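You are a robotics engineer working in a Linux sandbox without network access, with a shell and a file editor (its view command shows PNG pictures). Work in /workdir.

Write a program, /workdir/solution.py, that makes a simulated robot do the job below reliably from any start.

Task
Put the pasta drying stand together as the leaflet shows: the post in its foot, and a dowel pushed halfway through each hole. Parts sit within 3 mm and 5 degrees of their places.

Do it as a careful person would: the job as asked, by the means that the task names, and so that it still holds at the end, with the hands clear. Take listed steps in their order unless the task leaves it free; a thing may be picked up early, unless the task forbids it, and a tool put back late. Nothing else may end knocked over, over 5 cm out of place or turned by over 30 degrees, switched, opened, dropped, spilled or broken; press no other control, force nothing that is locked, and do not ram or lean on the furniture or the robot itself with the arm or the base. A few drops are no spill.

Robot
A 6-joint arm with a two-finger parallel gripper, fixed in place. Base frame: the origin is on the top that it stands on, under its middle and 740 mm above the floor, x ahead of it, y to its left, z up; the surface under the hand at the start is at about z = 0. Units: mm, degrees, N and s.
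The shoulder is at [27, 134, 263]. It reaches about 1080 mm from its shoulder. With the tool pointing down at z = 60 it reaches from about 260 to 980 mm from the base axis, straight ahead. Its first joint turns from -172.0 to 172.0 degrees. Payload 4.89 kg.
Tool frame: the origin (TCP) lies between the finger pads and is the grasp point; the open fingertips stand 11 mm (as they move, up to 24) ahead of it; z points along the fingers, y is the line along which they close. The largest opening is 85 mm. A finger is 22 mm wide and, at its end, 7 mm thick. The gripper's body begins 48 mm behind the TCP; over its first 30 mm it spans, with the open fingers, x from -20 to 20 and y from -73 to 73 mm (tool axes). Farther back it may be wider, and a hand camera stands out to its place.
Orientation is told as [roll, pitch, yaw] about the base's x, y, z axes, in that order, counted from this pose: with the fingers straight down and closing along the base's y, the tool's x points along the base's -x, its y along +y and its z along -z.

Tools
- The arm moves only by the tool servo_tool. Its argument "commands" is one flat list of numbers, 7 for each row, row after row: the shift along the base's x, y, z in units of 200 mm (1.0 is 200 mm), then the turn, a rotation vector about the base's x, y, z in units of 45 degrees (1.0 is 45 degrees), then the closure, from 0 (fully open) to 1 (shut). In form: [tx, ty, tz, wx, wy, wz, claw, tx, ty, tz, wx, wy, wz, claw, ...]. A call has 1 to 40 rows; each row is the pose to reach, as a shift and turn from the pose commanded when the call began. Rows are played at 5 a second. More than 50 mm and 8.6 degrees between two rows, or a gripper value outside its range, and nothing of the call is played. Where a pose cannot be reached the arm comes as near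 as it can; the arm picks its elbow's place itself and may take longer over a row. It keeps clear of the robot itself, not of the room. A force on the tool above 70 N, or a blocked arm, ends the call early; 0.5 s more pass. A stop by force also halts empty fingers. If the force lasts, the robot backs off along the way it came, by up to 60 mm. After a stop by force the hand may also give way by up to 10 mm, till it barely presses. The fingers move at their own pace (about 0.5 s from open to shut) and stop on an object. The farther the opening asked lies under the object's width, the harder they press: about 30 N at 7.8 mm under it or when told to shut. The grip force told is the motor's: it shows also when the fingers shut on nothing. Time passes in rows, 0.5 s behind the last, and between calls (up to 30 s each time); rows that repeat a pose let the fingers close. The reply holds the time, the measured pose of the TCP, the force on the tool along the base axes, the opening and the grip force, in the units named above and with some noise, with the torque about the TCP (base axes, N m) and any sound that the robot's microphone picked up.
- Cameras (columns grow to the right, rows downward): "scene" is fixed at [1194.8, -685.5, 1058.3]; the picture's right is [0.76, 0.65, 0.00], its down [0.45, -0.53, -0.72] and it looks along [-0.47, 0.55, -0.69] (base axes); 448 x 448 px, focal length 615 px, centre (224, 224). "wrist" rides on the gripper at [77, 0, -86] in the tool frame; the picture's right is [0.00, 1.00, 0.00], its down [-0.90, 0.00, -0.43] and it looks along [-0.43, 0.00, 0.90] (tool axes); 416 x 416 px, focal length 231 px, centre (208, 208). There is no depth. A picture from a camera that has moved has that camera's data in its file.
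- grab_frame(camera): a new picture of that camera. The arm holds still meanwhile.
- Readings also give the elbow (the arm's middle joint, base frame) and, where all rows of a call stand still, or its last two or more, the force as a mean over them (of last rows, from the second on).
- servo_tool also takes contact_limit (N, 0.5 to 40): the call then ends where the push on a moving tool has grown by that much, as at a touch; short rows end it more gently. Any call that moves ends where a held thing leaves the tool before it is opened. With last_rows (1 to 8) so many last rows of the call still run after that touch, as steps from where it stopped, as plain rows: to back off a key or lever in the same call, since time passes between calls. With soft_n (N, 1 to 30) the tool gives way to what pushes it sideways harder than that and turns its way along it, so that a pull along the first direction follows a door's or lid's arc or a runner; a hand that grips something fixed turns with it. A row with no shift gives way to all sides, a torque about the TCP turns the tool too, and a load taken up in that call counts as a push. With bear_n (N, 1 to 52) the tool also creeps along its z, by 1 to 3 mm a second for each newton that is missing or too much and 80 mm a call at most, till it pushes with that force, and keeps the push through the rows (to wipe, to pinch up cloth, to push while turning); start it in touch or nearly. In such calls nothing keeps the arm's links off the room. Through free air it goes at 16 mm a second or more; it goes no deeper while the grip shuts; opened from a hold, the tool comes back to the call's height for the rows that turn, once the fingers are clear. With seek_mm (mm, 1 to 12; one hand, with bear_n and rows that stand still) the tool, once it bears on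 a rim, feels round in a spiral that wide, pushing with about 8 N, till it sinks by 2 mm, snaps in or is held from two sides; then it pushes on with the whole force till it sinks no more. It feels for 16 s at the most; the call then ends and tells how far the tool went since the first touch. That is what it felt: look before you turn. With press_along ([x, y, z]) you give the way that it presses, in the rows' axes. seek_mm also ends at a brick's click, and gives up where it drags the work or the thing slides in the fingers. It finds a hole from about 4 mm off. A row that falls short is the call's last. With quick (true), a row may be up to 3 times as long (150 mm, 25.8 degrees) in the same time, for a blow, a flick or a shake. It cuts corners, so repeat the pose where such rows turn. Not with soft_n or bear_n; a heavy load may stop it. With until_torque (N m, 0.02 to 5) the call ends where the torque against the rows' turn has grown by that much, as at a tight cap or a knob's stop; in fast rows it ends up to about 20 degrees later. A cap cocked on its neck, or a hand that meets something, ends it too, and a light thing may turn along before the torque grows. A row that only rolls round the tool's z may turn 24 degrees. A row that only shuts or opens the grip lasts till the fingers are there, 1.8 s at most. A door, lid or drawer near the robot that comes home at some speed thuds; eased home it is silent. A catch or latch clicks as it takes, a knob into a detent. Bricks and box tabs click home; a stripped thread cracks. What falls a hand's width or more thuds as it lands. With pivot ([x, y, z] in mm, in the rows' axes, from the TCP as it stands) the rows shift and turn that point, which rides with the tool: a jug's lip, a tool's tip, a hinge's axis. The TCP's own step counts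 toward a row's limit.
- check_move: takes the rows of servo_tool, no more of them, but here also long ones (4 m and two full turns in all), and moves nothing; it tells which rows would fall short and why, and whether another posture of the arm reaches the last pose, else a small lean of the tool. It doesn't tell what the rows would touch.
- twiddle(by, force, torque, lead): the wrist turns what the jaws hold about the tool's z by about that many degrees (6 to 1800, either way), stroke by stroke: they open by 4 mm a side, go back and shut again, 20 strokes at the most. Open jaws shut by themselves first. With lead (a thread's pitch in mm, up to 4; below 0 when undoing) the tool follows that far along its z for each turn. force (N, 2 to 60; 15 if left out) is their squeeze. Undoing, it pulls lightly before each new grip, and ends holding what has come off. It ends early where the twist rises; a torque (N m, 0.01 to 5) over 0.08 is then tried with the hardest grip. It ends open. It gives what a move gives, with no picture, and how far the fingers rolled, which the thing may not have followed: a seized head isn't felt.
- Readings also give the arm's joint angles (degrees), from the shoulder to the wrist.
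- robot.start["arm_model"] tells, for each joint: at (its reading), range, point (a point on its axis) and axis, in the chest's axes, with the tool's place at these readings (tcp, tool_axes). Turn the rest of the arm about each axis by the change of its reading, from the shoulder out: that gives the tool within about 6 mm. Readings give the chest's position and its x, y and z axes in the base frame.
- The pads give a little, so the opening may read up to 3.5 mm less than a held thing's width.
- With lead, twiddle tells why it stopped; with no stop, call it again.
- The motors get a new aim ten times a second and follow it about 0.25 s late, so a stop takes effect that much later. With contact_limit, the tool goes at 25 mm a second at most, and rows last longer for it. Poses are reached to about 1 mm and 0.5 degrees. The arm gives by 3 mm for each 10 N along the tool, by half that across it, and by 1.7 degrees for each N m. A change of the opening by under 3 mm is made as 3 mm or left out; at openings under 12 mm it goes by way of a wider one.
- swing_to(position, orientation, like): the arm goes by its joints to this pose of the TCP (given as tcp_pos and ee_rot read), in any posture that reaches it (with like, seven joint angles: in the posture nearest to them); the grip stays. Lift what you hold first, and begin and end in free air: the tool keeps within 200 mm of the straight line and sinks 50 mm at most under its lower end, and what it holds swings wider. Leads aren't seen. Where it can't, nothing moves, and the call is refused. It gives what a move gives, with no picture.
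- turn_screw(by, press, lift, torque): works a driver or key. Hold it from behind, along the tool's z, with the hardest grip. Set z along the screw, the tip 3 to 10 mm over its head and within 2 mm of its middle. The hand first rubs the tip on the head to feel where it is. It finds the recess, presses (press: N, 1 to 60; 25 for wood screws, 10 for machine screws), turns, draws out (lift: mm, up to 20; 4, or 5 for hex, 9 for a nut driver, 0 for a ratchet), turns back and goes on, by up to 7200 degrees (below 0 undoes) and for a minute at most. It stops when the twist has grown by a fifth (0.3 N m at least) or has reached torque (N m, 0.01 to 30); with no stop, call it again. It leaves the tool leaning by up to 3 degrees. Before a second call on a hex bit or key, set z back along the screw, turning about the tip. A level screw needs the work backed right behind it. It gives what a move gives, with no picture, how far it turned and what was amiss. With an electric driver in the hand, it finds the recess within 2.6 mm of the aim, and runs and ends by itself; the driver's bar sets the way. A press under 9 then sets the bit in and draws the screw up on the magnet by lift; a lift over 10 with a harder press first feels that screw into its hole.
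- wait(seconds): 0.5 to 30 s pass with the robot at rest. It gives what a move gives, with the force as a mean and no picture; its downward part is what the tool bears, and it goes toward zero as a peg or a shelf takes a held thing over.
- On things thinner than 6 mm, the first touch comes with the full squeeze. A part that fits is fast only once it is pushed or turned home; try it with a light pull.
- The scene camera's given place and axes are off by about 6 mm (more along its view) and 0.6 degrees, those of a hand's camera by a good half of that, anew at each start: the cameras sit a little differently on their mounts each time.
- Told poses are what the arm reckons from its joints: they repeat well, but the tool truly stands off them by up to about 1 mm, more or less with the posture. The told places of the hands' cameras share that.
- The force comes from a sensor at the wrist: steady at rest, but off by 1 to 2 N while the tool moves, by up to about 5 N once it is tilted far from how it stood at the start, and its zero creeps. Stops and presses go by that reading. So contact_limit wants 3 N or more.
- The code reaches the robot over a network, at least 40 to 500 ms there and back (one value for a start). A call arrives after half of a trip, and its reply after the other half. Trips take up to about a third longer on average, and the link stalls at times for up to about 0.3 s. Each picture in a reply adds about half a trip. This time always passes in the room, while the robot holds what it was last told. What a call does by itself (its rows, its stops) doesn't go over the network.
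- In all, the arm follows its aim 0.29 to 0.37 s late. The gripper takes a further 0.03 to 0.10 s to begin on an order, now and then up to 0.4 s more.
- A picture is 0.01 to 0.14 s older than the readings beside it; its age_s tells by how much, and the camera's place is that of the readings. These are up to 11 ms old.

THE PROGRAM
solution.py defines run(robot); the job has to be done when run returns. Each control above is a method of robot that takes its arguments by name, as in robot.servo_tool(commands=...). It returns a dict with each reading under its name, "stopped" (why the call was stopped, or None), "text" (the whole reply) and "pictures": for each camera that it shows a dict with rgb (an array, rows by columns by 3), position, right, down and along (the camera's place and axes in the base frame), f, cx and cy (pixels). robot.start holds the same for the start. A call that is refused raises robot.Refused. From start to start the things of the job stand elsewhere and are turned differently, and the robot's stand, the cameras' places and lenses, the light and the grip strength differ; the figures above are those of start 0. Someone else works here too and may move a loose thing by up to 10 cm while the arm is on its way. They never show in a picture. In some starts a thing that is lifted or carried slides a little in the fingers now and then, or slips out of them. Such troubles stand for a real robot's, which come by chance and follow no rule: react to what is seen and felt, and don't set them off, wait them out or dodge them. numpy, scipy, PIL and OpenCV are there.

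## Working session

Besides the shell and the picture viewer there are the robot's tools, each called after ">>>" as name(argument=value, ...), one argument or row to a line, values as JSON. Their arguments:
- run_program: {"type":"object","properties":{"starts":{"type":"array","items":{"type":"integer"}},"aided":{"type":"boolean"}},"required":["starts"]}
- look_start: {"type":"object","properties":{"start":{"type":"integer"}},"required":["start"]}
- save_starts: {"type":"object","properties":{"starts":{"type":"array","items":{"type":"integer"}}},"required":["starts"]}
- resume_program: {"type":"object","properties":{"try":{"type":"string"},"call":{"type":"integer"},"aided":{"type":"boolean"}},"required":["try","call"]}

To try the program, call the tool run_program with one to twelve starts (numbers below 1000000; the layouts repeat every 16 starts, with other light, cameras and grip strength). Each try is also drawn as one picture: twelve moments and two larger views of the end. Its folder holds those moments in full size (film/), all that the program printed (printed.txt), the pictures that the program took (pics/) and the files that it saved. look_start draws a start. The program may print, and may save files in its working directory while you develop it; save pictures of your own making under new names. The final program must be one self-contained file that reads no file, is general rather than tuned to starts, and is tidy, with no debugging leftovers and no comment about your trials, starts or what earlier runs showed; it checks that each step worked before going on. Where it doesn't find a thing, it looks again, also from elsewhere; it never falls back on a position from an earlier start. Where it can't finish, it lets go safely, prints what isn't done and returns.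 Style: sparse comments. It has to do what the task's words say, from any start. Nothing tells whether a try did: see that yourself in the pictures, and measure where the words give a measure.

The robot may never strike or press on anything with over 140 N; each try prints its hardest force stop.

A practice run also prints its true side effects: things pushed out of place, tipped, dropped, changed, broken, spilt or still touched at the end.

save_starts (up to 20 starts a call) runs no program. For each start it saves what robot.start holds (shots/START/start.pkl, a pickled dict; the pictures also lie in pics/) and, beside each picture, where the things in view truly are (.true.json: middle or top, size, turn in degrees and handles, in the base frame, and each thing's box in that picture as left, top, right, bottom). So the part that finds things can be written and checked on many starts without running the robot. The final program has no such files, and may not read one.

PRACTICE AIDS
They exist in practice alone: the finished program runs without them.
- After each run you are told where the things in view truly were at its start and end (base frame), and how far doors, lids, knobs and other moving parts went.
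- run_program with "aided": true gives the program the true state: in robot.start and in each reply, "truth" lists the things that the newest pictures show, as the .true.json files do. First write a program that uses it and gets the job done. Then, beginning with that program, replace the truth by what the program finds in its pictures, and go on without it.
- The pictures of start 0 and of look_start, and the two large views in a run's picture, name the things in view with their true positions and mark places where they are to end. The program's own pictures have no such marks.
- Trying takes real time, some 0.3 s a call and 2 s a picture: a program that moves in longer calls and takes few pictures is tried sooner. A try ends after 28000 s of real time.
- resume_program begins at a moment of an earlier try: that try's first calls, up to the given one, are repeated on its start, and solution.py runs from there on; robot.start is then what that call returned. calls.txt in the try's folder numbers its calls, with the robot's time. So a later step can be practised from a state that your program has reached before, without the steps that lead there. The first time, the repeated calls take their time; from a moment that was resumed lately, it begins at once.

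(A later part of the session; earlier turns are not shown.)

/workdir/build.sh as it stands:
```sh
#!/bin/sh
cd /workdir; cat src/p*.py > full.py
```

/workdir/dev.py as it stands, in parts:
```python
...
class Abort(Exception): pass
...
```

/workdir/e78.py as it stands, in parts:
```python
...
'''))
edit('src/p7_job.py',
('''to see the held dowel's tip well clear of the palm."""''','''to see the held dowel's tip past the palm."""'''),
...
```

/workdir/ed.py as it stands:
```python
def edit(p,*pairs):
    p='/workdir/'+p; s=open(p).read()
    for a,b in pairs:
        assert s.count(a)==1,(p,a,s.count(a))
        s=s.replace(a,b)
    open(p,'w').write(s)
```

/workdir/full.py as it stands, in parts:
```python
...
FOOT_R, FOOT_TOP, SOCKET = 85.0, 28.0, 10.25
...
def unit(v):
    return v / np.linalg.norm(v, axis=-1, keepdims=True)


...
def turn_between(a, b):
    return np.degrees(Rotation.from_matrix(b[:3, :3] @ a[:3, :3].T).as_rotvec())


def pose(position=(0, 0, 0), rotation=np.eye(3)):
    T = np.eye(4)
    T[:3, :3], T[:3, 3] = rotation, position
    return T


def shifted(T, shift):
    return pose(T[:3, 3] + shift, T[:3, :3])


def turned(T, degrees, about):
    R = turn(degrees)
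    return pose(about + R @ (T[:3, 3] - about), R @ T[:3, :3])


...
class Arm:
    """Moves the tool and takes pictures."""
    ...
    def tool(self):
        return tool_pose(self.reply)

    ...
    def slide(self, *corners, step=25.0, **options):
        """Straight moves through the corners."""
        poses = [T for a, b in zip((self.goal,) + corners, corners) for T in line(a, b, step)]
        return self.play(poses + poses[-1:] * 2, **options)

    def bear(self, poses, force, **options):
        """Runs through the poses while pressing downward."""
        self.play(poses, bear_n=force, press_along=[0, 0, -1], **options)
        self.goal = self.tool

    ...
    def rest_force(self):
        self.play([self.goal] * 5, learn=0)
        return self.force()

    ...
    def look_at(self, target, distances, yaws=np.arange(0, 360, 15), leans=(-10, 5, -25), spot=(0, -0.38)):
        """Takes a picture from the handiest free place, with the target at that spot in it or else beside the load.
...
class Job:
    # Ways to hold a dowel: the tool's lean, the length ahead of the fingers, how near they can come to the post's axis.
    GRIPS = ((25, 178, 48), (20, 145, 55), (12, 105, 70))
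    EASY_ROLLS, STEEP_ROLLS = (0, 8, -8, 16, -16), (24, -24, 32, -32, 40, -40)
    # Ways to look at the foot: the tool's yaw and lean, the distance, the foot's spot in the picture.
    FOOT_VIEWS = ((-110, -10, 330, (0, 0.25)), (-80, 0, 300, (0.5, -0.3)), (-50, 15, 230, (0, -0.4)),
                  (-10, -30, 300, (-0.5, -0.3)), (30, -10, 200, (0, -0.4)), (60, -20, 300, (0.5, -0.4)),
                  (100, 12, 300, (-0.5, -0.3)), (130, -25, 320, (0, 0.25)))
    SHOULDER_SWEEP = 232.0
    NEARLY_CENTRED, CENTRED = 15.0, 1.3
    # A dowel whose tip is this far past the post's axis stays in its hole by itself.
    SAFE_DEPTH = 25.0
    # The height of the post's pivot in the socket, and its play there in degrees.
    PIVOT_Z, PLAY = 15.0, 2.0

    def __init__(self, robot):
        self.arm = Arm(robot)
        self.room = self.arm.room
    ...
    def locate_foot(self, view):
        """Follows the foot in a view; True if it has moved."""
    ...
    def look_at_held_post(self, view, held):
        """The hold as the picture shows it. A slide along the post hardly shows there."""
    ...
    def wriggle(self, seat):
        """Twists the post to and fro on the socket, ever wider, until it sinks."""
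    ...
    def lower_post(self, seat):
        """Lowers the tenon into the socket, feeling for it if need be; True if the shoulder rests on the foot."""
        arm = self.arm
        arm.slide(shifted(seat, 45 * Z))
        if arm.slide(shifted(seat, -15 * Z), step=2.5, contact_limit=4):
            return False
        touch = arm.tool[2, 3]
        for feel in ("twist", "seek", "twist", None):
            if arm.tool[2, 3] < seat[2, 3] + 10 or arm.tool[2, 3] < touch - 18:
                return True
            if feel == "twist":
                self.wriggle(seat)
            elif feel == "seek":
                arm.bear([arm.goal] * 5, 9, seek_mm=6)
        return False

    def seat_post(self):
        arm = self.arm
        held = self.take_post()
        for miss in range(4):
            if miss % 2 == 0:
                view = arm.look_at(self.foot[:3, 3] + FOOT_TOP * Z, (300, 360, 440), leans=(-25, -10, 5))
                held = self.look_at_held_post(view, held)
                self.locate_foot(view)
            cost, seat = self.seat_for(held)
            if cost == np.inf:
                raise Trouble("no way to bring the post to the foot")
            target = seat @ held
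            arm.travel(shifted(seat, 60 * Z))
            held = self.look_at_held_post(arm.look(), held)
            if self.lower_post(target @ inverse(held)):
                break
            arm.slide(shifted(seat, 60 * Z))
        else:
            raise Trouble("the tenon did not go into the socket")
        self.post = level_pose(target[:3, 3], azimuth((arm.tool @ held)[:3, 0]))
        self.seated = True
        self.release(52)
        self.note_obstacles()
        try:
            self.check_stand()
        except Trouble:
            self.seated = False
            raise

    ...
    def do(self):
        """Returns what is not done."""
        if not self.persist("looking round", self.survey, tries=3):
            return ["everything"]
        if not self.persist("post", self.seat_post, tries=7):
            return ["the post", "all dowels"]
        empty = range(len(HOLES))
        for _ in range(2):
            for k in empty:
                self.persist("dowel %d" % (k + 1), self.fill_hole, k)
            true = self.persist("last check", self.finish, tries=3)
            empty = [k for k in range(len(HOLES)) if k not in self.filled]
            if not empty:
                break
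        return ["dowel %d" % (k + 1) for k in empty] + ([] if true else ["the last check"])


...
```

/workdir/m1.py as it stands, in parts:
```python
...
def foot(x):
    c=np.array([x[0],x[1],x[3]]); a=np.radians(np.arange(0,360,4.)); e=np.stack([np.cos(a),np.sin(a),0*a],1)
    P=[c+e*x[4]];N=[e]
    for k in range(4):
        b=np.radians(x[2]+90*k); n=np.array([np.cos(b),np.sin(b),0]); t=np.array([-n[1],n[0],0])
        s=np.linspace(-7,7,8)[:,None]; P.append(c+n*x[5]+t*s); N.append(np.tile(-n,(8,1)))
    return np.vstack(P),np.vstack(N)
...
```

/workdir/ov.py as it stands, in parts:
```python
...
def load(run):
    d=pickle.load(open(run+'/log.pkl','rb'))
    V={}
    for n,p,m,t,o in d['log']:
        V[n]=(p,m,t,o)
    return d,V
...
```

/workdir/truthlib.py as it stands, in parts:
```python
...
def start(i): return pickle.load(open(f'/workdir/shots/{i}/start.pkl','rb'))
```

>>> resume_program(
  try="runs/040_start175",
  call=47,
  aided=true,
)

```text
start 175: the program ran to its end; ended at 111 s after 1 calls; force stops 0; side effects: pasta post is still touched; picture: runs/045_start175/film.png
truly, at the start (base frame, mm): round foot middle [317.0, 460.0, 14.0], turned -29.0 degrees; drilled post middle [367.0, 223.0, 17.0], turned -46.0 degrees; dowel middle [456.0, 678.0, 21.0], turned -123.0 degrees; dowel middle [495.0, 652.0, 21.0], turned -123.0 degrees; dowel middle [533.0, 627.0, 21.0], turned -123.0 degrees; dowel middle [19.0, 394.0, 21.0], turned -142.0 degrees; dowel middle [48.0, 357.0, 21.0], turned -142.0 degrees; dowel middle [75.0, 321.0, 21.0], turned -142.0 degrees; post block middle [258.0, 251.0, 13.0], turned -135.0 degrees; orzo jar middle [329.0, -88.0, 63.0], turned -125.0 degrees; dowel rest middle [48.0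, 357.0, 11.0], turned -142.0 degrees
truly, at the end (base frame, mm): round foot middle [317.0, 460.0, 14.0], turned -29.0 degrees; drilled post middle [317.0, 460.0, 170.0], turned -29.0 degrees; dowel middle [456.0, 678.0, 21.0], turned -123.0 degrees; dowel middle [495.0, 652.0, 21.0], turned -123.0 degrees; dowel middle [533.0, 627.0, 21.0], turned -123.0 degrees; dowel middle [19.0, 394.0, 21.0], turned -142.0 degrees; dowel middle [48.0, 357.0, 21.0], turned -142.0 degrees; dowel middle [75.0, 321.0, 21.0], turned -142.0 degrees; post block middle [258.0, 251.0, 13.0], turned -135.0 degrees; dowel rest middle [495.0, 652.0, 11.0], turned -123.0 degrees; dowel rest middle [48.0, 357.0, 11.0], turned -142.0 degrees
['time_s: 110.1', 'tcp_pos: [322.4, 467.8, 172.0]', 'ee_rot: [0.7, 77.5, 55.3]', 'ft_force: [-0.4, 0.8, 1.4]', 'ft_torque: [0.17, 0.09, 0.15]', 'grip_width: 33.6', 'grasp_force: 35.0', 'joint angles: [48.8, 61.5, 0.0, 50.0, 34.0, 95.6, -1.4]', 'elbow: [301.0, 286.0, 466.0]']
{'name': 'round foot', 'centre': [317.0, 460.0, 14.0], 'size': [169.0, 169.0, 28.0], 'yaw': -29.0, 'tilt': 0, 'foot_top_z': [0.0, 28.0]}
{'name': 'drilled post', 'centre': [317.0, 460.0, 170.0], 'size': [34.0, 34.0, 285.0], 'yaw': -29.0, 'tilt': 1, 'foot_top_z': [28.0, 313.0]}
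```

```bash
cd /workdir && cat > solution.py <<'E'
import sys; sys.path.insert(0,'/workdir')
from full import *
import pickle
np.set_printoptions(precision=2,suppress=True,linewidth=200)
def run(robot):
    s=pickle.load(open('/workdir/shots/0/start.pkl','rb'))
    a=Arm.__new__(Arm); a.robot=robot; a.reply=robot.start; a.goal=a.tool; a.opening=0; a.load=None
    T0=a.tool; u=unit(T0[:3,2]*(1,1,0)); v=np.cross(Z,u); print(u,v,T0[:3,1])
    for du,dv in [(0,0),(1,0),(-1,0),(2,0),(-2,0),(3,0),(-3,0),(4,0),(-4,0),(0,1),(0,-1),(0,2),(0,-2),(0,3),(0,-3),(2,2),(2,-2),(-2,2),(-2,-2)]:
        a.slide(shifted(a.goal,(T0[2,3]+6-a.goal[2,3])*Z),step=5)
        T=shifted(T0,du*u+dv*v); a.slide(shifted(T,6*Z),step=5); a.rest_force(); f0=np.array(a.reply['ft_force']); t0=np.array(a.reply['ft_torque'])
        ok=a.slide(shifted(T,-7*Z),step=2.5,contact_limit=4); f=a.rest_force()-f0; t=np.array(a.reply['ft_torque'])-t0
        print(du,dv,ok,'z %.1f'%a.tool[2,3],'F',f@np.array([u,v,Z]).T,'T',t@np.array([u,v,Z]).T)
E
```

```text
(no output)
```

>>> resume_program(
  try="runs/040_start175",
  call=47,
  aided=true,
)

```text
start 175: the program ran to its end; ended at 278 s after 95 calls; force stops 0; side effects: pasta post is still touched; picture: runs/046_start175/film.png
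truly, at the start (base frame, mm): round foot middle [317.0, 460.0, 14.0], turned -29.0 degrees; drilled post middle [367.0, 223.0, 17.0], turned -46.0 degrees; dowel middle [456.0, 678.0, 21.0], turned -123.0 degrees; dowel middle [495.0, 652.0, 21.0], turned -123.0 degrees; dowel middle [533.0, 627.0, 21.0], turned -123.0 degrees; dowel middle [19.0, 394.0, 21.0], turned -142.0 degrees; dowel middle [48.0, 357.0, 21.0], turned -142.0 degrees; dowel middle [75.0, 321.0, 21.0], turned -142.0 degrees; post block middle [258.0, 251.0, 13.0], turned -135.0 degrees; orzo jar middle [329.0, -88.0, 63.0], turned -125.0 degrees; dowel rest middle [48.0, 357.0, 11.0], turned -142.0 degrees
truly, at the end (base frame, mm): round foot middle [318.0, 460.0, 14.0], turned -29.0 degrees; drilled post middle [317.0, 463.0, 171.0], turned -28.0 degrees; dowel middle [456.0, 678.0, 21.0], turned -123.0 degrees; dowel middle [495.0, 652.0, 21.0], turned -123.0 degrees; dowel middle [533.0, 627.0, 21.0], turned -123.0 degrees; dowel middle [19.0, 394.0, 21.0], turned -142.0 degrees; dowel middle [48.0, 357.0, 21.0], turned -142.0 degrees; dowel middle [75.0, 321.0, 21.0], turned -142.0 degrees; post block middle [258.0, 251.0, 13.0], turned -135.0 degrees; dowel rest middle [495.0, 652.0, 11.0], turned -123.0 degrees; dowel rest middle [48.0, 357.0, 11.0], turned -142.0 degrees
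[-0.58 -0.81 -0.  ] [ 0.81 -0.58  0.  ] [-0.82  0.58  0.  ]
0 0 False z 171.0 F [ 0.04 -0.38 -0.15] T [ 0.02 -0.01  0.05]
1 0 True z 165.0 F [0.08 0.04 0.24] T [0.   0.05 0.  ]
-1 0 False z 171.0 F [-0.23 -0.1   0.06] T [0.01 0.02 0.08]
2 0 True z 165.4 F [-0.04  0.2   0.15] T [-0.01 -0.02 -0.05]
-2 0 True z 165.0 F [-0.18  0.48 -0.07] T [ 0.03 -0.06 -0.05]
3 0 False z 172.1 F [ 0.4  -0.3   2.24] T [0.02 0.06 0.04]
-3 0 False z 172.6 F [ 0.08 -0.44  1.24] T [0.01 0.01 0.08]
4 0 False z 172.4 F [-0.01  0.21  1.69] T [ 0.01 -0.01 -0.04]
-4 0 True z 165.4 F [ 1.15 -1.45  0.87] T [-0.17 -0.17 -0.01]
0 1 False z 172.3 F [0.27 0.36 2.18] T [-0.01  0.05 -0.01]
0 -1 False z 171.9 F [ 0.25 -0.32  1.89] T [0.04 0.05 0.05]
0 2 False z 172.0 F [0.1  0.23 1.59] T [-0.03 -0.03 -0.07]
0 -2 False z 172.5 F [ 0.2  -0.13  1.65] T [-0.   -0.01  0.06]
0 3 False z 172.1 F [-0.02  0.53  1.66] T [-0.04 -0.03 -0.05]
0 -3 False z 172.7 F [ 0.19 -0.17  1.95] T [-0.01  0.08  0.02]
2 2 False z 172.2 F [ 0.53 -0.15  1.72] T [0.   0.01 0.06]
2 -2 False z 172.5 F [-0.34 -0.25  1.61] T [ 0.01 -0.07  0.06]
-2 2 False z 172.4 F [0.45 0.1  1.55] T [ 0.02 -0.06 -0.03]
-2 -2 False z 172.6 F [-0.08  0.36  1.73] T [-0.01 -0.01 -0.05]
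```

```bash
cd /workdir && python - <<'E'
import glob,re
for f in sorted(glob.glob('runs/0[2-4]*/out.txt')):
    L=open(f).read().split('\n'); out=[]
    for i,l in enumerate(L):
        if '> lower_post' in l:
            j=i+1
            while j<len(L) and not L[j].strip().startswith(('=','!!')): j+=1
            out.append('%d%s'%(j-i-1,L[j].strip()[2] if j<len(L) else '?'))
    if out: print(f[5:-8].replace('_start','/'),','.join(out),end=' | ')
E
echo; for d in runs/038* runs/040*; do python - $d <<'E'
import sys
L=[l.split() for l in open(sys.argv[1]+'/calls.txt')]
t=[float(l[1]) for l in L]
print(sys.argv[1][5:],len(L),'calls; 16s calls',[i+1 for i in range(1,len(t)) if 16.5<t[i]-t[i-1]<17.5 and i<200],'gaps between frames',[b-a for a,b in zip(*(lambda g:(g,g[1:]))([i for i,l in enumerate(L[:110]) if l[3]=='grab_frame'])) if b-a>4])
E
done; cat s2a.txt | tail -2 | cut -c1-200; ps aux | grep sim2 | head -3
```

```text
020/48 3F,3F,3F,3F,3F,3F,3F,3F,3F,3F,3F,3F,3F,3F,3F,3F,3F,3F,3F,3F,3F,3F,3F,3F,3F,3F,3F | 021/48 3T | 023/58 3T | 023/65 4T | 025/71 3T | 025/73 5F,4T | 025/78 5F,4T | 025/82 5F,5F,5T | 027/80 2T | 027/87 2T | 027/90 7T | 027/98 2T | 028/80 2T | 028/87 21F,6T | 028/90 7T | 028/98 2T | 029/103 8T | 029/106 8T | 029/110 2T | 029/114 2T | 030/119 2T | 030/120 21F,21F,21F,21F,10T | 030/122 2T | 030/130 11T | 031/120 2T | 031/131 7T | 031/132 6T | 032/133 10T | 032/134 7T | 032/137 8T | 032/145 2T | 033/135 2T | 033/139 2T | 033/140 9T | 033/141 2T | 033/142 7T | 033/143 2T | 033/144 2T | 033/146 8T | 034/148 2T | 034/149 2T,21F,21F,21F,21F,7T | 034/150 21F,21F,21F,21F,2T | 035/148 2T | 035/151 8T | 035/152 2T | 035/153 2T | 035/154 2T | 035/158 2T | 037/154 8T | 037/155 2T | 037/156 21F,21F,21F,21F,2T | 037/157 8T | 037/159 2T | 039/162 7T | 039/164 8T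 | 044/175 2T | 
038_start160 340 calls; 16s calls [] gaps between frames [6, 12, 7, 21, 7]
038_start161 327 calls; 16s calls [] gaps between frames [6, 7, 6, 15, 19]
038_start162 377 calls; 16s calls [] gaps between frames [6, 7, 6, 15, 19]
038_start163 301 calls; 16s calls [] gaps between frames [6, 7, 6, 21, 7]
038_start164 463 calls; 16s calls [] gaps between frames [6, 13, 8, 15, 19]
038_start165 348 calls; 16s calls [] gaps between frames [6, 7, 7, 22, 6]
038_start166 342 calls; 16s calls [] gaps between frames [6, 12, 6, 21, 8]
038_start167 346 calls; 16s calls [] gaps between frames [11, 6, 8, 6, 18]
040_start164 346 calls; 16s calls [] gaps between frames [6, 7, 7, 15, 19]
040_start168 339 calls; 16s calls [] gaps between frames [6, 11, 6, 15, 19]
040_start169 388 calls; 16s calls [] gaps between frames [12, 5, 6, 7, 5, 7, 15]
040_start170 340 calls; 16s calls [] gaps between frames [7, 6, 15, 6]
040_start171 359 calls; 16s calls [] gaps between frames [6, 11, 5, 6, 15, 19]
040_start172 546 calls; 16s calls [] gaps between frames [6, 7, 7, 21, 6]
040_start173 287 calls; 16s calls [] gaps between frames [6, 7, 6, 21, 6]
040_start174 346 calls; 16s calls [] gaps between frames [8, 6, 7, 7, 18]
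040_start175 528 calls; 16s calls [56, 78, 122, 144, 168, 190] gaps between frames [6, 22, 22, 7, 7]
L 6 (180, 0)/130 (0, 0)/90 (0, 0)/130 (0, 0)/35 (180, 0)/35 (180, 0)/90 carry rows 320 edge<30 0.29 end 3 stand 0.03 fixed 0.00 z 199 74s
L 7 (0, 0)/90 (180, 0)/35 (0, 0)/35 (180, 0)/130 (0, 0)/130 (180, 0)/130 carry rows 286 edge<30 0.00 end 0 stand 0.00 fixed 0.00 z 213 12s
agent    15515  0.0  0.0   4320  2700 ?        S    08:29   0:00 grep sim2
```

```bash
cd /workdir && for r in 034_start149 034_start150 037_start156; do echo $r; grep -B3 -A1 "> lower_post" runs/$r/out.txt | grep -E "HELD_POST" | cut -c1-170 | head -7; done; cat > solution.py <<'E'
import sys; sys.path.insert(0,'/workdir')
from full import *
import pickle
np.set_printoptions(precision=2,suppress=True,linewidth=200)
def run(robot):
    a=Arm.__new__(Arm); a.robot=robot; a.reply=robot.start; a.goal=a.tool; a.opening=0; a.load=None
    J=Job.__new__(Job); J.arm=a; J.foot=pose((317,460,0))
    T0=a.tool; u=unit(T0[:3,2]*(1,1,0)); v=np.cross(Z,u); seat=shifted(T0,-23*Z)
    for du,dv in [(0,0),(-1.5,0),(-3,0),(4.5,0),(3,0),(1.5,0),(1.5,1.2),(1.5,-1.2),(1.5,2.4),(1.5,-2.4),(0,0),(-1.5,0),(3,0)]:
        a.slide(shifted(a.goal,(T0[2,3]+6-a.goal[2,3])*Z),step=5)
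        T=shifted(T0,du*u+dv*v); a.slide(shifted(T,6*Z),step=5)
        ok=a.slide(shifted(T,-7*Z),step=2.5,contact_limit=4); z=a.tool[2,3]
        if not ok: J.wriggle(seat)
        print(du,dv,ok,'z %.1f -> %.1f'%(z,a.tool[2,3]),(a.tool-T0)[:3,3]@np.array([u,v]).T,turn_between(T0,a.tool))
E
```

```text
034_start149
    fit HELD_POST [62] share 0.60 moved [-0.5  0.8 -0.8] [-0.3 -2.6 -1.9] ERR [  0.   -1.4 -23.4] yaw -82.5/85.2 true -53.0 tilt 2.6 true 1
    fit HELD_POST [62] share 0.58 moved [-0.3  0.9 -0.3] [-0.9 -6.1 -2.3] ERR [ -0.   -1.1 -23. ] yaw -82.9/84.7 true -53.0 tilt 2.2 true 1
    fit HELD_POST [62] share 0.61 moved [-0.5  0.8 -0.9] [ 0.3  1.1 -1.7] ERR [  0.   -1.6 -23.4] yaw -82.3/85.2 true -53.0 tilt 2.8 true 1
    fit HELD_POST [114] share 0.54 moved [-0.   0.1 -1.7] [0.3 0.  3.5] ERR [ 3.1  1.3 19.6] yaw -77.4/21.6 true -104.0 tilt 3.4 true 3
    fit HELD_POST [114] share 0.43 moved [ 0.1  0.7 -1. ] [-0.1  2.6 -7.3] ERR [-12.6  -6.   18.1] yaw -88.0/-150.0 true -104.0 tilt 8.9 true 3
    fit HELD_POST [114] share 0.31 moved [ 0.   0.1 -1.9] [ 0.2 -1.3 -0.3] ERR [ 8.4  5.1 19.2] yaw -81.1/27.6 true -104.0 tilt 7.7 true 3
    fit HELD_POST [136] share 0.47 moved [-0.4  0.2 -2.7] [ 0.5 -1.9 -2.4] ERR [15.9  8.3 17.8] yaw -83.1/38.8 true -107.0 tilt 4.3 true 6
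034_start150
    fit HELD_POST [60] share 0.77 moved [-0.1 -0.8 -2. ] [-1.  -3.7  3.3] ERR [ 1.7 -0.3 24.6] yaw 179.4/-17.8 true 148.0 tilt 3.8 true 5
    fit HELD_POST [82] share 0.65 moved [-0.3 -0.7  0. ] [0.8 1.6 4.2] ERR [ 1.   0.1 23.5] yaw -179.8/162.9 true 148.0 tilt 1.8 true 2
    fit HELD_POST [108] share 0.82 moved [-0.1  0.5 -0.9] [-1.6 -2.7  0.5] ERR [ 0.4 -0.1 23.5] yaw 176.7/-41.8 true 144.0 tilt 3.0 true 4
    fit HELD_POST [130] share 0.80 moved [-0.2  0.1  0.7] [-0.2 -0.7  0.5] ERR [-1.1  0.5 24. ] yaw 176.6/-42.8 true 144.0 tilt 1.1 true 2
    fit HELD_POST [172] share 0.69 moved [ 0.   0.3 -0.9] [ 0.   0.1 -1. ] ERR [ 1.1 -0.8  0.9] yaw -94.9/-24.0 true -95.0 tilt 0.2 true 0
037_start156
    fit HELD_POST [75] share 0.54 moved [0.1 0.1 2.4] [-2.1  3.9 -2.7] ERR [ 1.2 -0.6  4.5] yaw 66.7/68.0 true -53.0 tilt 0.5 true 180
    fit HELD_POST [75] share 0.55 moved [-0.   1.1  1.8] [ 2.7 -5.6 -9.9] ERR [ 1.3 -0.8  3.7] yaw 59.5/92.0 true -53.0 tilt 1.8 true 180
    fit HELD_POST [75] share 0.52 moved [-0.2  0.4  2. ] [-3.4  5.8 -2.3] ERR [ 0.8 -0.1  4.4] yaw 67.1/-76.7 true -53.0 tilt 1.3 true 180
    fit HELD_POST [97] share 0.55 moved [-0.   0.1  0.4] [-1.4  2.1 -0.3] ERR [ 0.9 -0.2  2.5] yaw 69.0/-77.1 true -40.0 tilt 1.2 true 179
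    fit HELD_POST [97] share 0.51 moved [-0.2  0.6  0.5] [ 4.5 -6.4 -3.7] ERR [ 1.  -0.7  2.3] yaw 65.6/114.8 true -40.0 tilt 0.4 true 179
    fit HELD_POST [97] share 0.49 moved [-0.1  0.3 -1.2] [-2.9  4.6 -3.2] ERR [0.9 0.3 1. ] yaw 66.1/-72.9 true -40.0 tilt 2.3 true 179
    fit HELD_POST [122] share 0.55 moved [-0.  -0.4  1. ] [-2.   3.2  1.4] ERR [0.5 0.2 3.3] yaw 70.6/0.5 true -43.0 tilt 0.4 true 180
```

>>> resume_program(
  try="runs/040_start175",
  call=47,
  aided=true,
)

```text
start 175: the program ran to its end; ended at 355 s after 111 calls; force stops 0; side effects: pasta post is still touched; picture: runs/047_start175/film.png
truly, at the start (base frame, mm): round foot middle [317.0, 460.0, 14.0], turned -29.0 degrees; drilled post middle [367.0, 223.0, 17.0], turned -46.0 degrees; dowel middle [456.0, 678.0, 21.0], turned -123.0 degrees; dowel middle [495.0, 652.0, 21.0], turned -123.0 degrees; dowel middle [533.0, 627.0, 21.0], turned -123.0 degrees; dowel middle [19.0, 394.0, 21.0], turned -142.0 degrees; dowel middle [48.0, 357.0, 21.0], turned -142.0 degrees; dowel middle [75.0, 321.0, 21.0], turned -142.0 degrees; post block middle [258.0, 251.0, 13.0], turned -135.0 degrees; orzo jar middle [329.0, -88.0, 63.0], turned -125.0 degrees; dowel rest middle [48.0, 357.0, 11.0], turned -142.0 degrees
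truly, at the end (base frame, mm): round foot middle [318.0, 461.0, 14.0], turned -29.0 degrees; drilled post middle [316.0, 457.0, 170.0], turned -28.0 degrees; dowel middle [456.0, 678.0, 21.0], turned -123.0 degrees; dowel middle [495.0, 652.0, 21.0], turned -123.0 degrees; dowel middle [533.0, 627.0, 21.0], turned -123.0 degrees; dowel middle [19.0, 394.0, 21.0], turned -142.0 degrees; dowel middle [48.0, 357.0, 21.0], turned -142.0 degrees; dowel middle [75.0, 321.0, 21.0], turned -142.0 degrees; post block middle [258.0, 251.0, 13.0], turned -135.0 degrees; dowel rest middle [495.0, 652.0, 11.0], turned -123.0 degrees; dowel rest middle [48.0, 357.0, 11.0], turned -142.0 degrees
0 0 True z 164.8 -> 164.8 [ 0.03 -0.22] [-0.31  0.08 -0.11]
-1.5 0 True z 164.7 -> 164.7 [-1.03  0.25] [-0.14  0.15 -0.1 ]
-3 0 True z 165.0 -> 165.0 [-2.91 -0.23] [-0.14 -0.19  0.37]
4.5 0 False z 172.3 -> 172.2 [4.02 0.04] [-0.25  0.17 -0.1 ]
3 0 False z 172.3 -> 172.2 [ 2.42 -0.12] [-0.19  0.08  0.1 ]
1.5 0 False z 172.4 -> 172.2 [ 1.03 -0.25] [ 0.08 -0.06  0.  ]
1.5 1.2 False z 172.1 -> 172.3 [0.79 1.3 ] [-0.14  0.15 -0.1 ]
1.5 -1.2 False z 172.1 -> 171.9 [ 1.39 -1.1 ] [-0.15  0.13  0.  ]
1.5 2.4 False z 172.2 -> 171.9 [1.9  2.33] [-0.01  0.16 -0.29]
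1.5 -2.4 False z 172.5 -> 172.6 [ 0.96 -2.39] [-0.04 -0.05 -0.01]
0 0 False z 172.1 -> 172.1 [-0.42  0.07] [ 0.02  0.04 -0.1 ]
-1.5 0 True z 164.6 -> 164.6 [-1.13 -0.31] [ 0.03 -0.13 -0.11]
3 0 False z 172.2 -> 172.1 [3.17 0.54] [-0.2   0.24  0.31]
```

```bash
cd /workdir && cat > e81.py <<'E'
from ed import edit
edit('src/p7_job.py',
('''        """Lowers the tenon into the socket, feeling for it if need be; True if the shoulder rests on the foot."""
        arm = self.arm
        arm.slide(shifted(seat, 45 * Z))
        if arm.slide(shifted(seat, -15 * Z), step=2.5, contact_limit=4):
            return False
        touch = arm.tool[2, 3]
        for feel in ("twist", "seek", "twist", None):
            if arm.tool[2, 3] < seat[2, 3] + 10 or arm.tool[2, 3] < touch - 18:
                return True
            if feel == "twist":
                self.wriggle(seat)
            elif feel == "seek":
                arm.bear([arm.goal] * 5, 9, seek_mm=6)
        return False
''','''        """Lowers the tenon into the socket; True if the shoulder rests on the foot.
        After a miss it is lifted and tried close by, since dragging it would swing the post in the fingers."""
        arm, height, home = self.arm, 45.0, None
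        across = unit(seat[:3, 1] * (1, 1, 0))
        for along, aside in self.TAPS:
            T = shifted(seat, along * np.cross(across, Z) + aside * across)
            arm.slide(shifted(T, height * Z))
            if arm.slide(shifted(T, -15 * Z), step=2.5, contact_limit=4):
                return False
            home = home or max(seat[2, 3] + 10, arm.tool[2, 3] - 18)
            if arm.tool[2, 3] > home:
                self.wriggle(seat)
            if arm.tool[2, 3] <= home:
                return True
            height = home + 24 - seat[2, 3]
            arm.slide(shifted(T, height * Z))
        return False
'''),
('''        for miss in range(4):
            if miss % 2 == 0:
                view = arm.look_at(self.foot[:3, 3] + FOOT_TOP * Z, (300, 360, 440), leans=(-25, -10, 5))
                held = self.look_at_held_post(view, held)
                self.locate_foot(view)
''','''        for _ in range(2):
            view = arm.look_at(self.foot[:3, 3] + FOOT_TOP * Z, (300, 360, 440), leans=(-25, -10, 5))
            held = self.look_at_held_post(view, held)
            self.locate_foot(view)
'''),
('''    SHOULDER_SWEEP = 232.0
''','''    # Where to try the tenon: along the camera's line of sight, which it judges least well, and across it.
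    TAPS = ((0, 0), (1.5, 0), (-1.5, 0), (3, 0), (-3, 0), (0, 1.4), (0, -1.4))
    SHOULDER_SWEEP = 232.0
'''))
E
PYTHONPATH=. python e81.py && ./build.sh && awk 'length>120' full.py; grep -n "def bear" -A4 full.py; grep -n "\.bear(" full.py; cat > solution.py <<'E'
import sys; sys.path.insert(0,'/workdir')
import dev, numpy as np
def run(robot):
    F=dev.F
    def stop(self,k): raise dev.Abort()
    F.Job.fill_hole=stop
    lp=F.Job.lower_post; rng=np.random.default_rng(); n=[0]
    def lower_post(self,seat):
        u=np.cross(F.unit(seat[:3,1]*(1,1,0)),F.Z); d=rng.choice([-1,1])*rng.uniform(1.5,3) if n[0]==0 else 0; n[0]+=1
        print('bias',d); return lp(self,F.shifted(seat,d*u))
    F.Job.lower_post=lower_post
    dev.run(robot)
E
```

```text
1029:    def bear(self, poses, force, **options):
1030-        """Runs through the poses while pressing downward."""
1031-        self.play(poses, bear_n=force, press_along=[0, 0, -1], **options)
1032-        self.goal = self.tool
1033-
1559:            arm.bear([turned(arm.goal, angle * Z, self.foot[:3, 3]) for angle in angles], 7)
```

>>> run_program(
  starts=[175,164,171,162,153],
  aided=true,
)

```text
start 175: the program ran to its end; ended at 125 s after 55 calls; force stops 0; side effects: none; picture: runs/048_start175/film.png
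truly, at the start (base frame, mm): round foot middle [317.0, 460.0, 14.0], turned -29.0 degrees; drilled post middle [367.0, 223.0, 17.0], turned -46.0 degrees; dowel middle [456.0, 678.0, 21.0], turned -123.0 degrees; dowel middle [495.0, 652.0, 21.0], turned -123.0 degrees; dowel middle [533.0, 627.0, 21.0], turned -123.0 degrees; dowel middle [19.0, 394.0, 21.0], turned -142.0 degrees; dowel middle [48.0, 357.0, 21.0], turned -142.0 degrees; dowel middle [75.0, 321.0, 21.0], turned -142.0 degrees; post block middle [258.0, 251.0, 13.0], turned -135.0 degrees; orzo jar middle [329.0, -88.0, 63.0], turned -125.0 degrees; dowel rest middle [48.0, 357.0, 11.0], turned -142.0 degrees
truly, at the end (base frame, mm): round foot middle [317.0, 460.0, 14.0], turned -29.0 degrees; drilled post middle [317.0, 460.0, 148.0], turned -29.0 degrees; dowel middle [456.0, 678.0, 21.0], turned -123.0 degrees; dowel middle [495.0, 652.0, 21.0], turned -123.0 degrees; dowel middle [533.0, 627.0, 21.0], turned -123.0 degrees; dowel middle [19.0, 394.0, 21.0], turned -142.0 degrees; dowel middle [48.0, 357.0, 21.0], turned -142.0 degrees; dowel middle [75.0, 321.0, 21.0], turned -142.0 degrees; dowel rest middle [48.0, 357.0, 11.0], turned -142.0 degrees; post block middle [258.0, 251.0, 13.0], turned -135.0 degrees
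bias -2.512385872111529
ABORTED
real time 142 s, cpu 17 s

start 164: the program ran to its end; ended at 155 s after 77 calls; force stops 0; side effects: none; picture: runs/048_start164/film.png
truly, at the start (base frame, mm): round foot middle [125.0, -552.0, 14.0], turned -81.0 degrees; drilled post middle [19.0, -447.0, 17.0], turned 90.0 degrees; dowel middle [216.0, -851.0, 21.0], turned 74.0 degrees; dowel middle [171.0, -839.0, 21.0], turned 74.0 degrees; dowel middle [127.0, -827.0, 21.0], turned 74.0 degrees; dowel middle [266.0, -246.0, 21.0], turned 101.0 degrees; dowel middle [219.0, -255.0, 21.0], turned 101.0 degrees; dowel middle [176.0, -263.0, 21.0], turned 101.0 degrees; dowel rest middle [220.0, -255.0, 11.0], turned 101.0 degrees
truly, at the end (base frame, mm): round foot middle [125.0, -552.0, 14.0], turned -81.0 degrees; drilled post middle [125.0, -551.0, 148.0], turned -80.0 degrees; dowel middle [216.0, -851.0, 21.0], turned 74.0 degrees; dowel middle [171.0, -839.0, 21.0], turned 74.0 degrees; dowel middle [127.0, -827.0, 21.0], turned 74.0 degrees; dowel middle [266.0, -246.0, 21.0], turned 101.0 degrees; dowel middle [219.0, -255.0, 21.0], turned 101.0 degrees; dowel middle [176.0, -263.0, 21.0], turned 101.0 degrees; leaflet middle [-124.0, -830.0, 133.0], turned 86.0 degrees; dowel rest middle [171.0, -839.0, 11.0], turned 74.0 degrees; post block middle [-5.0, -360.0, 13.0], turned 90.0 degrees
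bias 2.6351649387060667
ABORTED
real time 207 s, cpu 17 s

start 171: the program ran to its end; ended at 134 s after 59 calls; force stops 0; side effects: none; picture: runs/048_start171/film.png
truly, at the start (base frame, mm): round foot middle [7.0, -538.0, 14.0], turned 91.0 degrees; drilled post middle [173.0, -525.0, 17.0], turned 50.0 degrees; dowel middle [106.0, -777.0, 21.0], turned 102.0 degrees; dowel middle [59.0, -787.0, 21.0], turned 102.0 degrees; dowel middle [16.0, -796.0, 21.0], turned 102.0 degrees; dowel middle [293.0, -280.0, 21.0], turned 86.0 degrees; dowel middle [246.0, -277.0, 21.0], turned 86.0 degrees; dowel middle [201.0, -274.0, 21.0], turned 86.0 degrees; dowel rest middle [247.0, -277.0, 11.0], turned 86.0 degrees
truly, at the end (base frame, mm): round foot middle [7.0, -538.0, 14.0], turned 91.0 degrees; drilled post middle [7.0, -538.0, 148.0], turned 92.0 degrees; dowel middle [106.0, -777.0, 21.0], turned 102.0 degrees; dowel middle [59.0, -787.0, 21.0], turned 102.0 degrees; dowel middle [16.0, -796.0, 21.0], turned 102.0 degrees; dowel middle [293.0, -280.0, 21.0], turned 86.0 degrees; dowel middle [246.0, -277.0, 21.0], turned 86.0 degrees; dowel middle [201.0, -274.0, 21.0], turned 86.0 degrees; post block middle [-5.0, -360.0, 13.0], turned 90.0 degrees; dowel rest middle [247.0, -277.0, 11.0], turned 86.0 degrees
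post: the post is not where it was
bias 2.7246040016770032
ABORTED
real time 161 s, cpu 18 s

start 162: the program ran to its end; ended at 115 s after 57 calls; force stops 0; side effects: none; picture: runs/048_start162/film.png
truly, at the start (base frame, mm): round foot middle [112.0, -574.0, 14.0], turned 78.0 degrees; drilled post middle [-103.0, -414.0, 17.0], turned 5.0 degrees; dowel middle [262.0, -832.0, 21.0], turned 102.0 degrees; dowel middle [216.0, -841.0, 21.0], turned 102.0 degrees; dowel middle [172.0, -850.0, 21.0], turned 102.0 degrees; dowel middle [230.0, -307.0, 21.0], turned 102.0 degrees; dowel middle [183.0, -317.0, 21.0], turned 102.0 degrees; dowel middle [140.0, -326.0, 21.0], turned 102.0 degrees
truly, at the end (base frame, mm): round foot middle [112.0, -574.0, 14.0], turned 77.0 degrees; drilled post middle [111.0, -574.0, 148.0], turned -103.0 degrees; dowel middle [262.0, -832.0, 21.0], turned 102.0 degrees; dowel middle [216.0, -841.0, 21.0], turned 102.0 degrees; dowel middle [172.0, -850.0, 21.0], turned 102.0 degrees; dowel middle [230.0, -307.0, 21.0], turned 102.0 degrees; dowel middle [183.0, -317.0, 21.0], turned 102.0 degrees; dowel middle [140.0, -326.0, 21.0], turned 102.0 degrees; dowel rest middle [184.0, -317.0, 11.0], turned 102.0 degrees; post block middle [-5.0, -360.0, 13.0], turned 90.0 degrees
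bias 1.5288833945466869
ABORTED
real time 147 s, cpu 17 s

start 153: the program ran to its end; ended at 353 s after 159 calls; force stops 0; side effects: none; picture: runs/048_start153/film.png
truly, at the start (base frame, mm): round foot middle [144.0, -531.0, 14.0], turned 83.0 degrees; drilled post middle [-53.0, -414.0, 17.0], turned -152.0 degrees; dowel middle [267.0, -788.0, 21.0], turned 81.0 degrees; dowel middle [221.0, -780.0, 21.0], turned 81.0 degrees; dowel middle [177.0, -773.0, 21.0], turned 81.0 degrees; dowel middle [273.0, -235.0, 21.0], turned 84.0 degrees; dowel middle [226.0, -230.0, 21.0], turned 84.0 degrees; dowel middle [182.0, -225.0, 21.0], turned 84.0 degrees; post block middle [-5.0, -310.0, 13.0], turned 90.0 degrees; dowel rest middle [221.0, -780.0, 11.0], turned 81.0 degrees; leaflet middle [-164.0, -838.0, 133.0], turned 103.0 degrees; dowel rest middle [227.0, -230.0, 11.0], turned 84.0 degrees
truly, at the end (base frame, mm): round foot middle [144.0, -532.0, 14.0], turned 87.0 degrees; drilled post middle [144.0, -532.0, 148.0], turned -94.0 degrees; dowel middle [267.0, -788.0, 21.0], turned 81.0 degrees; dowel middle [221.0, -780.0, 21.0], turned 81.0 degrees; dowel middle [177.0, -773.0, 21.0], turned 81.0 degrees; dowel middle [273.0, -235.0, 21.0], turned 84.0 degrees; dowel middle [226.0, -230.0, 21.0], turned 84.0 degrees; dowel middle [182.0, -225.0, 21.0], turned 84.0 degrees; dowel rest middle [227.0, -230.0, 11.0], turned 84.0 degrees; post block middle [-5.0, -310.0, 13.0], turned 90.0 degrees
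bias -2.3742134719895116
bias 0
ABORTED
real time 459 s, cpu 25 s
```

```bash
cd /workdir && for f in runs/048*/out.txt; do echo $f; python - $f <<'E'
import sys
L=open(sys.argv[1]).read().split('\n')
for i,l in enumerate(L):
    if '> lower_post' in l:
        j=i+1
        while j<len(L) and not L[j].strip().startswith(('=','!!')): j+=1
        print(L[i-1][20:150]); print('  calls',j-i-1,L[j], 'taps',sum('STOP' in x for x in L[i:j]))
    if 'SEATED_POST' in l or '!!' in l: print(l[:170])
E
done
```

```text
runs/048_start153/out.txt
1] share 0.69 moved [-0.1  0.3 -0.2] [ 0.1 -0.1 -1.7] ERR [-0.4  0.3  0.7] yaw 82.1/-139.1 true -96.0 tilt 0.2 true 1
  calls 84     = False taps 7
45] share 0.68 moved [ 0.   0.2 -0.1] [-0.2 -0.  -0.2] ERR [-0.6 -0.3  1.2] yaw 83.5/-179.6 true -94.0 tilt 0.3 true 1
  calls 8     = True taps 1
    fit SEATED_POST [157, 159] share 0.88 moved [-0.3 -0.1  0.5] [-0.1  0.1  0.3] ERR [ 0.6 -0.7 -0. ] yaw 86.6/54.4 true -94.0 tilt 0.1 true 0
runs/048_start162/out.txt
4] share 0.72 moved [-0.  -0.4  0.2] [ 0.2 -0.1 -0. ] ERR [-0.2 -0.2  0.8] yaw 78.7/-31.2 true -101.0 tilt 0.5 true 0
  calls 7     = True taps 1
    fit SEATED_POST [55, 57] share 0.86 moved [-0.6  0.1  0.5] [-0.1  0.1 -0.9] ERR [ 0.4 -0.3  0. ] yaw 76.8/63.9 true -103.0 tilt 0.1 true 0
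runs/048_start164/out.txt
6] share 0.80 moved [-0.1  0.1  0.1] [ 0.  -0.  -0.5] ERR [-1.4 -0.4 -0.4] yaw 99.2/42.1 true -81.0 tilt 0.2 true 1
  calls 26     = True taps 3
    fit SEATED_POST [75, 77] share 0.90 moved [-0.   0.1  0.2] [ 0.1 -0.2 -0.6] ERR [-0.1 -0.1 -0.3] yaw 99.3/-148.6 true -80.0 tilt 0.2 true 0
runs/048_start171/out.txt
    !! the post is not where it was
  !! the post is not where it was
0] share 0.71 moved [ 0.   0.2 -0.4] [-0.7  0.4 -0.8] ERR [-1.7  0.2  0.2] yaw 90.2/157.6 true 91.0 tilt 0.8 true 0
  calls 2     = True taps 1
    fit SEATED_POST [57, 59] share 0.79 moved [-0.4  0.   0. ] [-0.  -0.   1.8] ERR [ 0.6 -0.1 -0.5] yaw 93.1/156.2 true 92.0 tilt 0.0 true 0
runs/048_start175/out.txt
5] share 0.84 moved [0.1 0.1 0.2] [ 0.3 -0.  -0.4] ERR [-0.8  0.3  0.7] yaw 151.2/89.2 true -29.0 tilt 0.4 true 0
  calls 2     = True taps 1
    fit SEATED_POST [53, 55] share 0.93 moved [ 0.3 -0.4  0.4] [ 0.  -0.  -1.4] ERR [-0.1 -0.2 -0.1] yaw 150.3/-143.7 true -29.0 tilt 0.0 true 0
```

```bash
cd /workdir && grep -n -E "fit FOOT|fit DISC" runs/048_start153/out.txt | cut -c1-150; awk '/> lower_post/{c++} c==1' runs/048_start153/out.txt | head -62 | sed -E "s/stopped in row [0-9]+: the force.*got//" | cut -c1-110
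```

```text
41:  fit DISC [58] share 1.00 moved [-0.1  0.5 -0. ] [ 0. -0. -0.] ERR [ 0.1 -0.7 -0.2] yaw -6.5/121.3 true 83.0 tilt 0.0 true 0
42:  fit FOOT [58] share 0.94 moved [-0.1  0.1 -0. ] [-0.  -0.  -0.6] ERR [ 0.1 -0.6 -0.3] yaw -7.0/120.4 true 83.0 tilt 0.0 true 0
133:  fit DISC [142] share 0.97 moved [ 0.2  0.4 -0. ] [-0. -0.  0.] ERR [ 0.4 -0.7 -0.2] yaw -6.5/111.1 true 83.0 tilt 0.0 true 0
134:  fit FOOT [142] share 0.90 moved [-0.1 -0.  -0. ] [-0.  -0.   0.7] ERR [ 0.3 -0.7 -0.3] yaw -5.8/127.4 true 83.0 tilt 0.0 true 0
149:    fit DISC [157] share 0.98 moved [ 0.8 -0.7 -0. ] [-0. -0. -0.] ERR [ 0.9 -0.9 -0.2] yaw -6.5/107.4 true 87.0 tilt 0.0 true 0
150:    fit DISC [159] share 0.94 moved [ 0.6 -0.5 -0. ] [-0.  0.  0.] ERR [ 0.7 -0.7 -0.2] yaw -6.5/103.6 true 87.0 tilt 0.0 true 0
151:    fit DISC [157, 159] share 0.95 moved [ 0.6 -0.5 -0. ] [-0.  0. -0.] ERR [ 0.7 -0.8 -0.2] yaw -6.5/100.1 true 87.0 tilt 0.0 true 0
  > lower_post [] #61 174s
    #62 [ 155.8 -535.4  216.9] F [ 2.8  0.4 -0.2] w 33.7 T [-0.22, 0.02, 0.25]
    #63 STOP "]
    > wriggle [] #63 180s
      #64 [ 155.4 -535.6  196.2] F [3.  1.2 3.9] w 33.7 T [-0.14, 0.15, 0.28]
      #65 [ 155.8 -535.5  196.3] F [2.7 0.6 5.2] w 33.7 T [-0.19, 0.1, 0.21]
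      #66 [ 155.6 -536.2  196.3] F [2.9 2.1 6.4] w 33.7 T [-0.08, -0.01, 0.29]
      #67 [ 155.7 -535.   196. ] F [ 3.2 -0.4  5.5] w 33.7 T [-0.2, 0.06, 0.16]
      #68 [ 155.7 -536.3  196.1] F [2.8 0.8 5.3] w 33.7 T [-0.12, 0.14, 0.22]
      #69 [ 156.  -534.4  196.1] F [ 2.9 -0.1  5.6] w 33.7 T [-0.23, -0.05, 0.16]
      #70 [ 155.2 -536.3  196.3] F [4.8 1.6 6.2] w 33.7 T [-0.01, -0.15, 0.27]
      #71 [ 155.5 -535.6  196.2] F [3.  1.  5.8] w 33.7 T [-0.13, 0.12, 0.25]
    #72 [ 155.2 -535.4  204.9] F [ 3.1  0.3 -0.4] w 33.7 T [-0.15, 0.14, 0.17]
    #73 [ 153.9 -535.3  205.7] F [ 3.3  0.1 -0.2] w 33.7 T [-0.14, 0.15, 0.17]
    #74 STOP "]
    > wriggle [] #74 211s
      #75 [ 153.5 -535.3  196.2] F [2.9 0.3 4. ] w 33.7 T [-0.13, 0.07, 0.24]
      #76 [ 153.8 -535.5  196.2] F [1.9 0.4 4.9] w 33.7 T [-0.22, 0.15, 0.2]
      #77 [ 153.7 -535.4  196.2] F [2.  1.2 6.2] w 33.7 T [-0.01, 0.18, 0.27]
      #78 [ 154.3 -535.1  196.3] F [2.8 0.6 5. ] w 33.7 T [-0.12, 0.14, 0.16]
      #79 [ 154.1 -535.5  196.3] F [3.1 0.7 4.9] w 33.7 T [-0.1, 0.14, 0.21]
      #80 [ 153.9 -534.1  196.3] F [2.7 0.7 4.7] w 33.7 T [-0.09, 0.17, 0.13]
      #81 [ 153.8 -535.4  196.1] F [3.9 2.2 5.1] w 33.7 T [-0.05, -0.06, 0.33]
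      #82 [ 153.5 -535.   196.1] F [3.  0.7 4.6] w 33.7 T [-0.16, 0.16, 0.27]
    #83 [ 154.1 -535.5  204.1] F [ 2.9  0.3 -0.4] w 33.7 T [-0.14, 0.14, 0.2]
    #84 [ 156.8 -535.7  205.7] F [ 2.9  0.2 -0.4] w 33.7 T [-0.18, 0.13, 0.18]
    #85 STOP "]
    > wriggle [] #85 241s
      #86 [ 156.6 -536.   196. ] F [3.  0.3 4. ] w 33.7 T [-0.11, 0.07, 0.23]
      #87 [ 157.4 -535.9  196. ] F [ 2.6 -0.1  5.2] w 33.7 T [-0.17, 0.1, 0.2]
      #88 [ 157.6 -536.8  196.2] F [2.9 0.9 5.8] w 33.7 T [-0.1, 0.1, 0.21]
      #89 [ 157.3 -535.2  196.3] F [ 2.8 -0.4  5.3] w 33.7 T [-0.12, 0.1, 0.13]
      #90 [ 157.5 -537.2  196.2] F [3.1 1.5 4.8] w 33.7 T [-0.01, 0.07, 0.25]
      #91 [ 157.7 -534.7  196.1] F [ 2.6 -0.1  5.2] w 33.7 T [-0.1, 0.07, 0.12]
      #92 [ 157.2 -537.3  196.3] F [3.9 3.  6.7] w 33.7 T [0.18, -0.01, 0.26]
      #93 [ 157.4 -536.3  196.1] F [3.3 0.8 6. ] w 33.7 T [-0.11, 0.11, 0.22]
    #94 [ 156.6 -535.5  205.1] F [ 3.   0.3 -0.3] w 33.7 T [-0.19, 0.12, 0.23]
    #95 [ 153.  -534.4  205.5] F [ 3.   0.4 -0.5] w 33.7 T [-0.15, 0.15, 0.22]
    #96 STOP "]
    > wriggle [] #96 272s
      #97 [ 152.9 -534.7  195.9] F [2.4 0.3 4. ] w 33.7 T [-0.11, 0.09, 0.22]
      #98 [ 153.1 -535.1  195.8] F [3.1 0.2 4.8] w 33.7 T [-0.09, 0.1, 0.16]
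      #99 [ 152.7 -535.1  195.8] F [2.7 0.  8.6] w 33.7 T [-0.14, 0.13, 0.19]
      #100 [ 153.1 -534.3  195.8] F [2.4 0.2 4.3] w 33.7 T [-0.19, 0.17, 0.15]
      #101 [ 152.5 -535.1  195.8] F [2.7 0.7 5.5] w 33.7 T [-0.12, 0.06, 0.21]
      #102 [ 153.  -533.6  196.2] F [2.9 0.1 4.3] w 33.7 T [-0.14, 0.11, 0.15]
      #103 [ 152.7 -535.   196.1] F [4.2 1.5 5.2] w 33.7 T [-0.04, -0.07, 0.25]
      #104 [ 152.9 -534.3  196. ] F [ 3.1 -0.1  4.3] w 33.7 T [-0.19, 0.09, 0.18]
    #105 [ 152.9 -534.7  205.1] F [ 2.9  0.3 -0.2] w 33.7 T [-0.18, 0.12, 0.18]
    #106 [ 158.2 -536.8  204.7] F [2.7 0.5 0. ] w 33.7 T [-0.19, 0.03, 0.23]
    #107 STOP "]
    > wriggle [] #107 303s
      #108 [ 158.  -537.   196.1] F [2.4 0.9 3.9] w 33.7 T [-0.12, 0.1, 0.2]
      #109 [ 157.8 -536.4  196.1] F [2.1 1.8 5.6] w 33.7 T [-0.05, 0.16, 0.2]
      #110 [ 158.1 -536.9  196.1] F [3.2 1.2 5.6] w 33.7 T [-0.14, 0.14, 0.28]
      #111 [ 158.1 -535.6  196.1] F [1.7 1.1 6.4] w 33.7 T [0.0, 0.23, 0.15]
      #112 [ 157.9 -537.4  196.2] F [2.7 2.3 5.1] w 33.7 T [0.1, 0.17, 0.22]
      #113 [ 158.4 -535.2  196.1] F [2.1 0.8 5. ] w 33.7 T [-0.09, 0.15, 0.15]
      #114 [ 158.  -537.7  196.2] F [3.9 1.9 6.4] w 33.7 T [0.07, -0.12, 0.2]
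      #115 [ 157.8 -536.3  196.1] F [2.4 1.2 4.6] w 33.7 T [-0.03, 0.23, 0.21]
    #116 [ 158.3 -536.9  204.8] F [ 2.5  0.7 -0.2] w 33.7 T [-0.2, 0.07, 0.21]
    #117 [ 155.  -536.9  205.5] F [ 3.   0.3 -0.1] w 33.7 T [-0.16, 0.1, 0.23]
```

```bash
cd /workdir && cat > t_tap.py <<'E'
import sys; sys.path.insert(0,'/workdir')
from full import *
np.set_printoptions(precision=1,suppress=True,linewidth=200)
def wB(self,seat,force=5,amp=3.5):
    arm=self.arm; across=unit(seat[:3,1]*(1,1,0)); start=arm.goal
    def sway(angle,sides):
        arm.bear([shifted(pose(np.append(T[:2,3],arm.goal[2,3]),T[:3,:3]),s*across) for T in [turned(start,angle*Z,self.foot[:3,3])] for s in sides],force)
        return arm.tool[2,3]
    top=sway(0,[0,0,0])
    for angle in (0,2,-2,4,-4):
        if sway(angle,amp*np.sin(np.linspace(0,2*np.pi,15)))<max(top-3,seat[2,3]+3):
            sway(angle,[0,0.5,0,-0.5]*2+[0]*4); return
def trial(robot,foot,seatdz,centre,variants,n,seed):
    a=Arm.__new__(Arm); a.robot=robot; a.reply=robot.start; a.goal=a.tool; a.opening=0; a.load=None
    J=Job.__new__(Job); J.arm=a; J.foot=pose(foot); cnt=[0]; f=robot.servo_tool
    def st(**k): cnt[0]+=1; return f(**k)
    robot.servo_tool=st
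    T0=a.tool; v=unit(T0[:3,1]*(1,1,0)); u=np.cross(v,Z); seat0=shifted(T0,seatdz*Z+centre[0]*u+centre[1]*v); rng=np.random.default_rng(seed); W=Job.wriggle; TA=Job.TAPS
    for i in range(n):
        b=rng.uniform((-2,-1.2,-2.5),(2,1.2,2.5))
        for name in variants:
            Job.wriggle,Job.TAPS={'A':(W,TA),'B':(wB,((0,0),(1.3,0),(-1.3,0),(2.6,0),(-2.6,0)))}[name]
            seat=turned(shifted(seat0,b[0]*u+b[1]*v),b[2]*Z,J.foot[:3,3]); c=cnt[0]
            ok=J.lower_post(seat); r=[t for t in robot.grab_frame(camera='scene')['truth'] if t['name'] in('round foot','drilled post')]
            print(name,b,ok,cnt[0]-c,'z %.0f'%(a.tool[2,3]-seat[2,3]),[(t['centre'],t['yaw'],t['tilt']) for t in r])
            a.slide(shifted(a.goal,(seat[2,3]+45-a.goal[2,3])*Z),step=4)
E
cat > solution.py <<'E'
import sys; sys.path.insert(0,'/workdir')
from t_tap import *
def run(robot): trial(robot,(144,-531,0),-23,(2.4,0),'BA',6,1)
E
```

```text
(no output)
```

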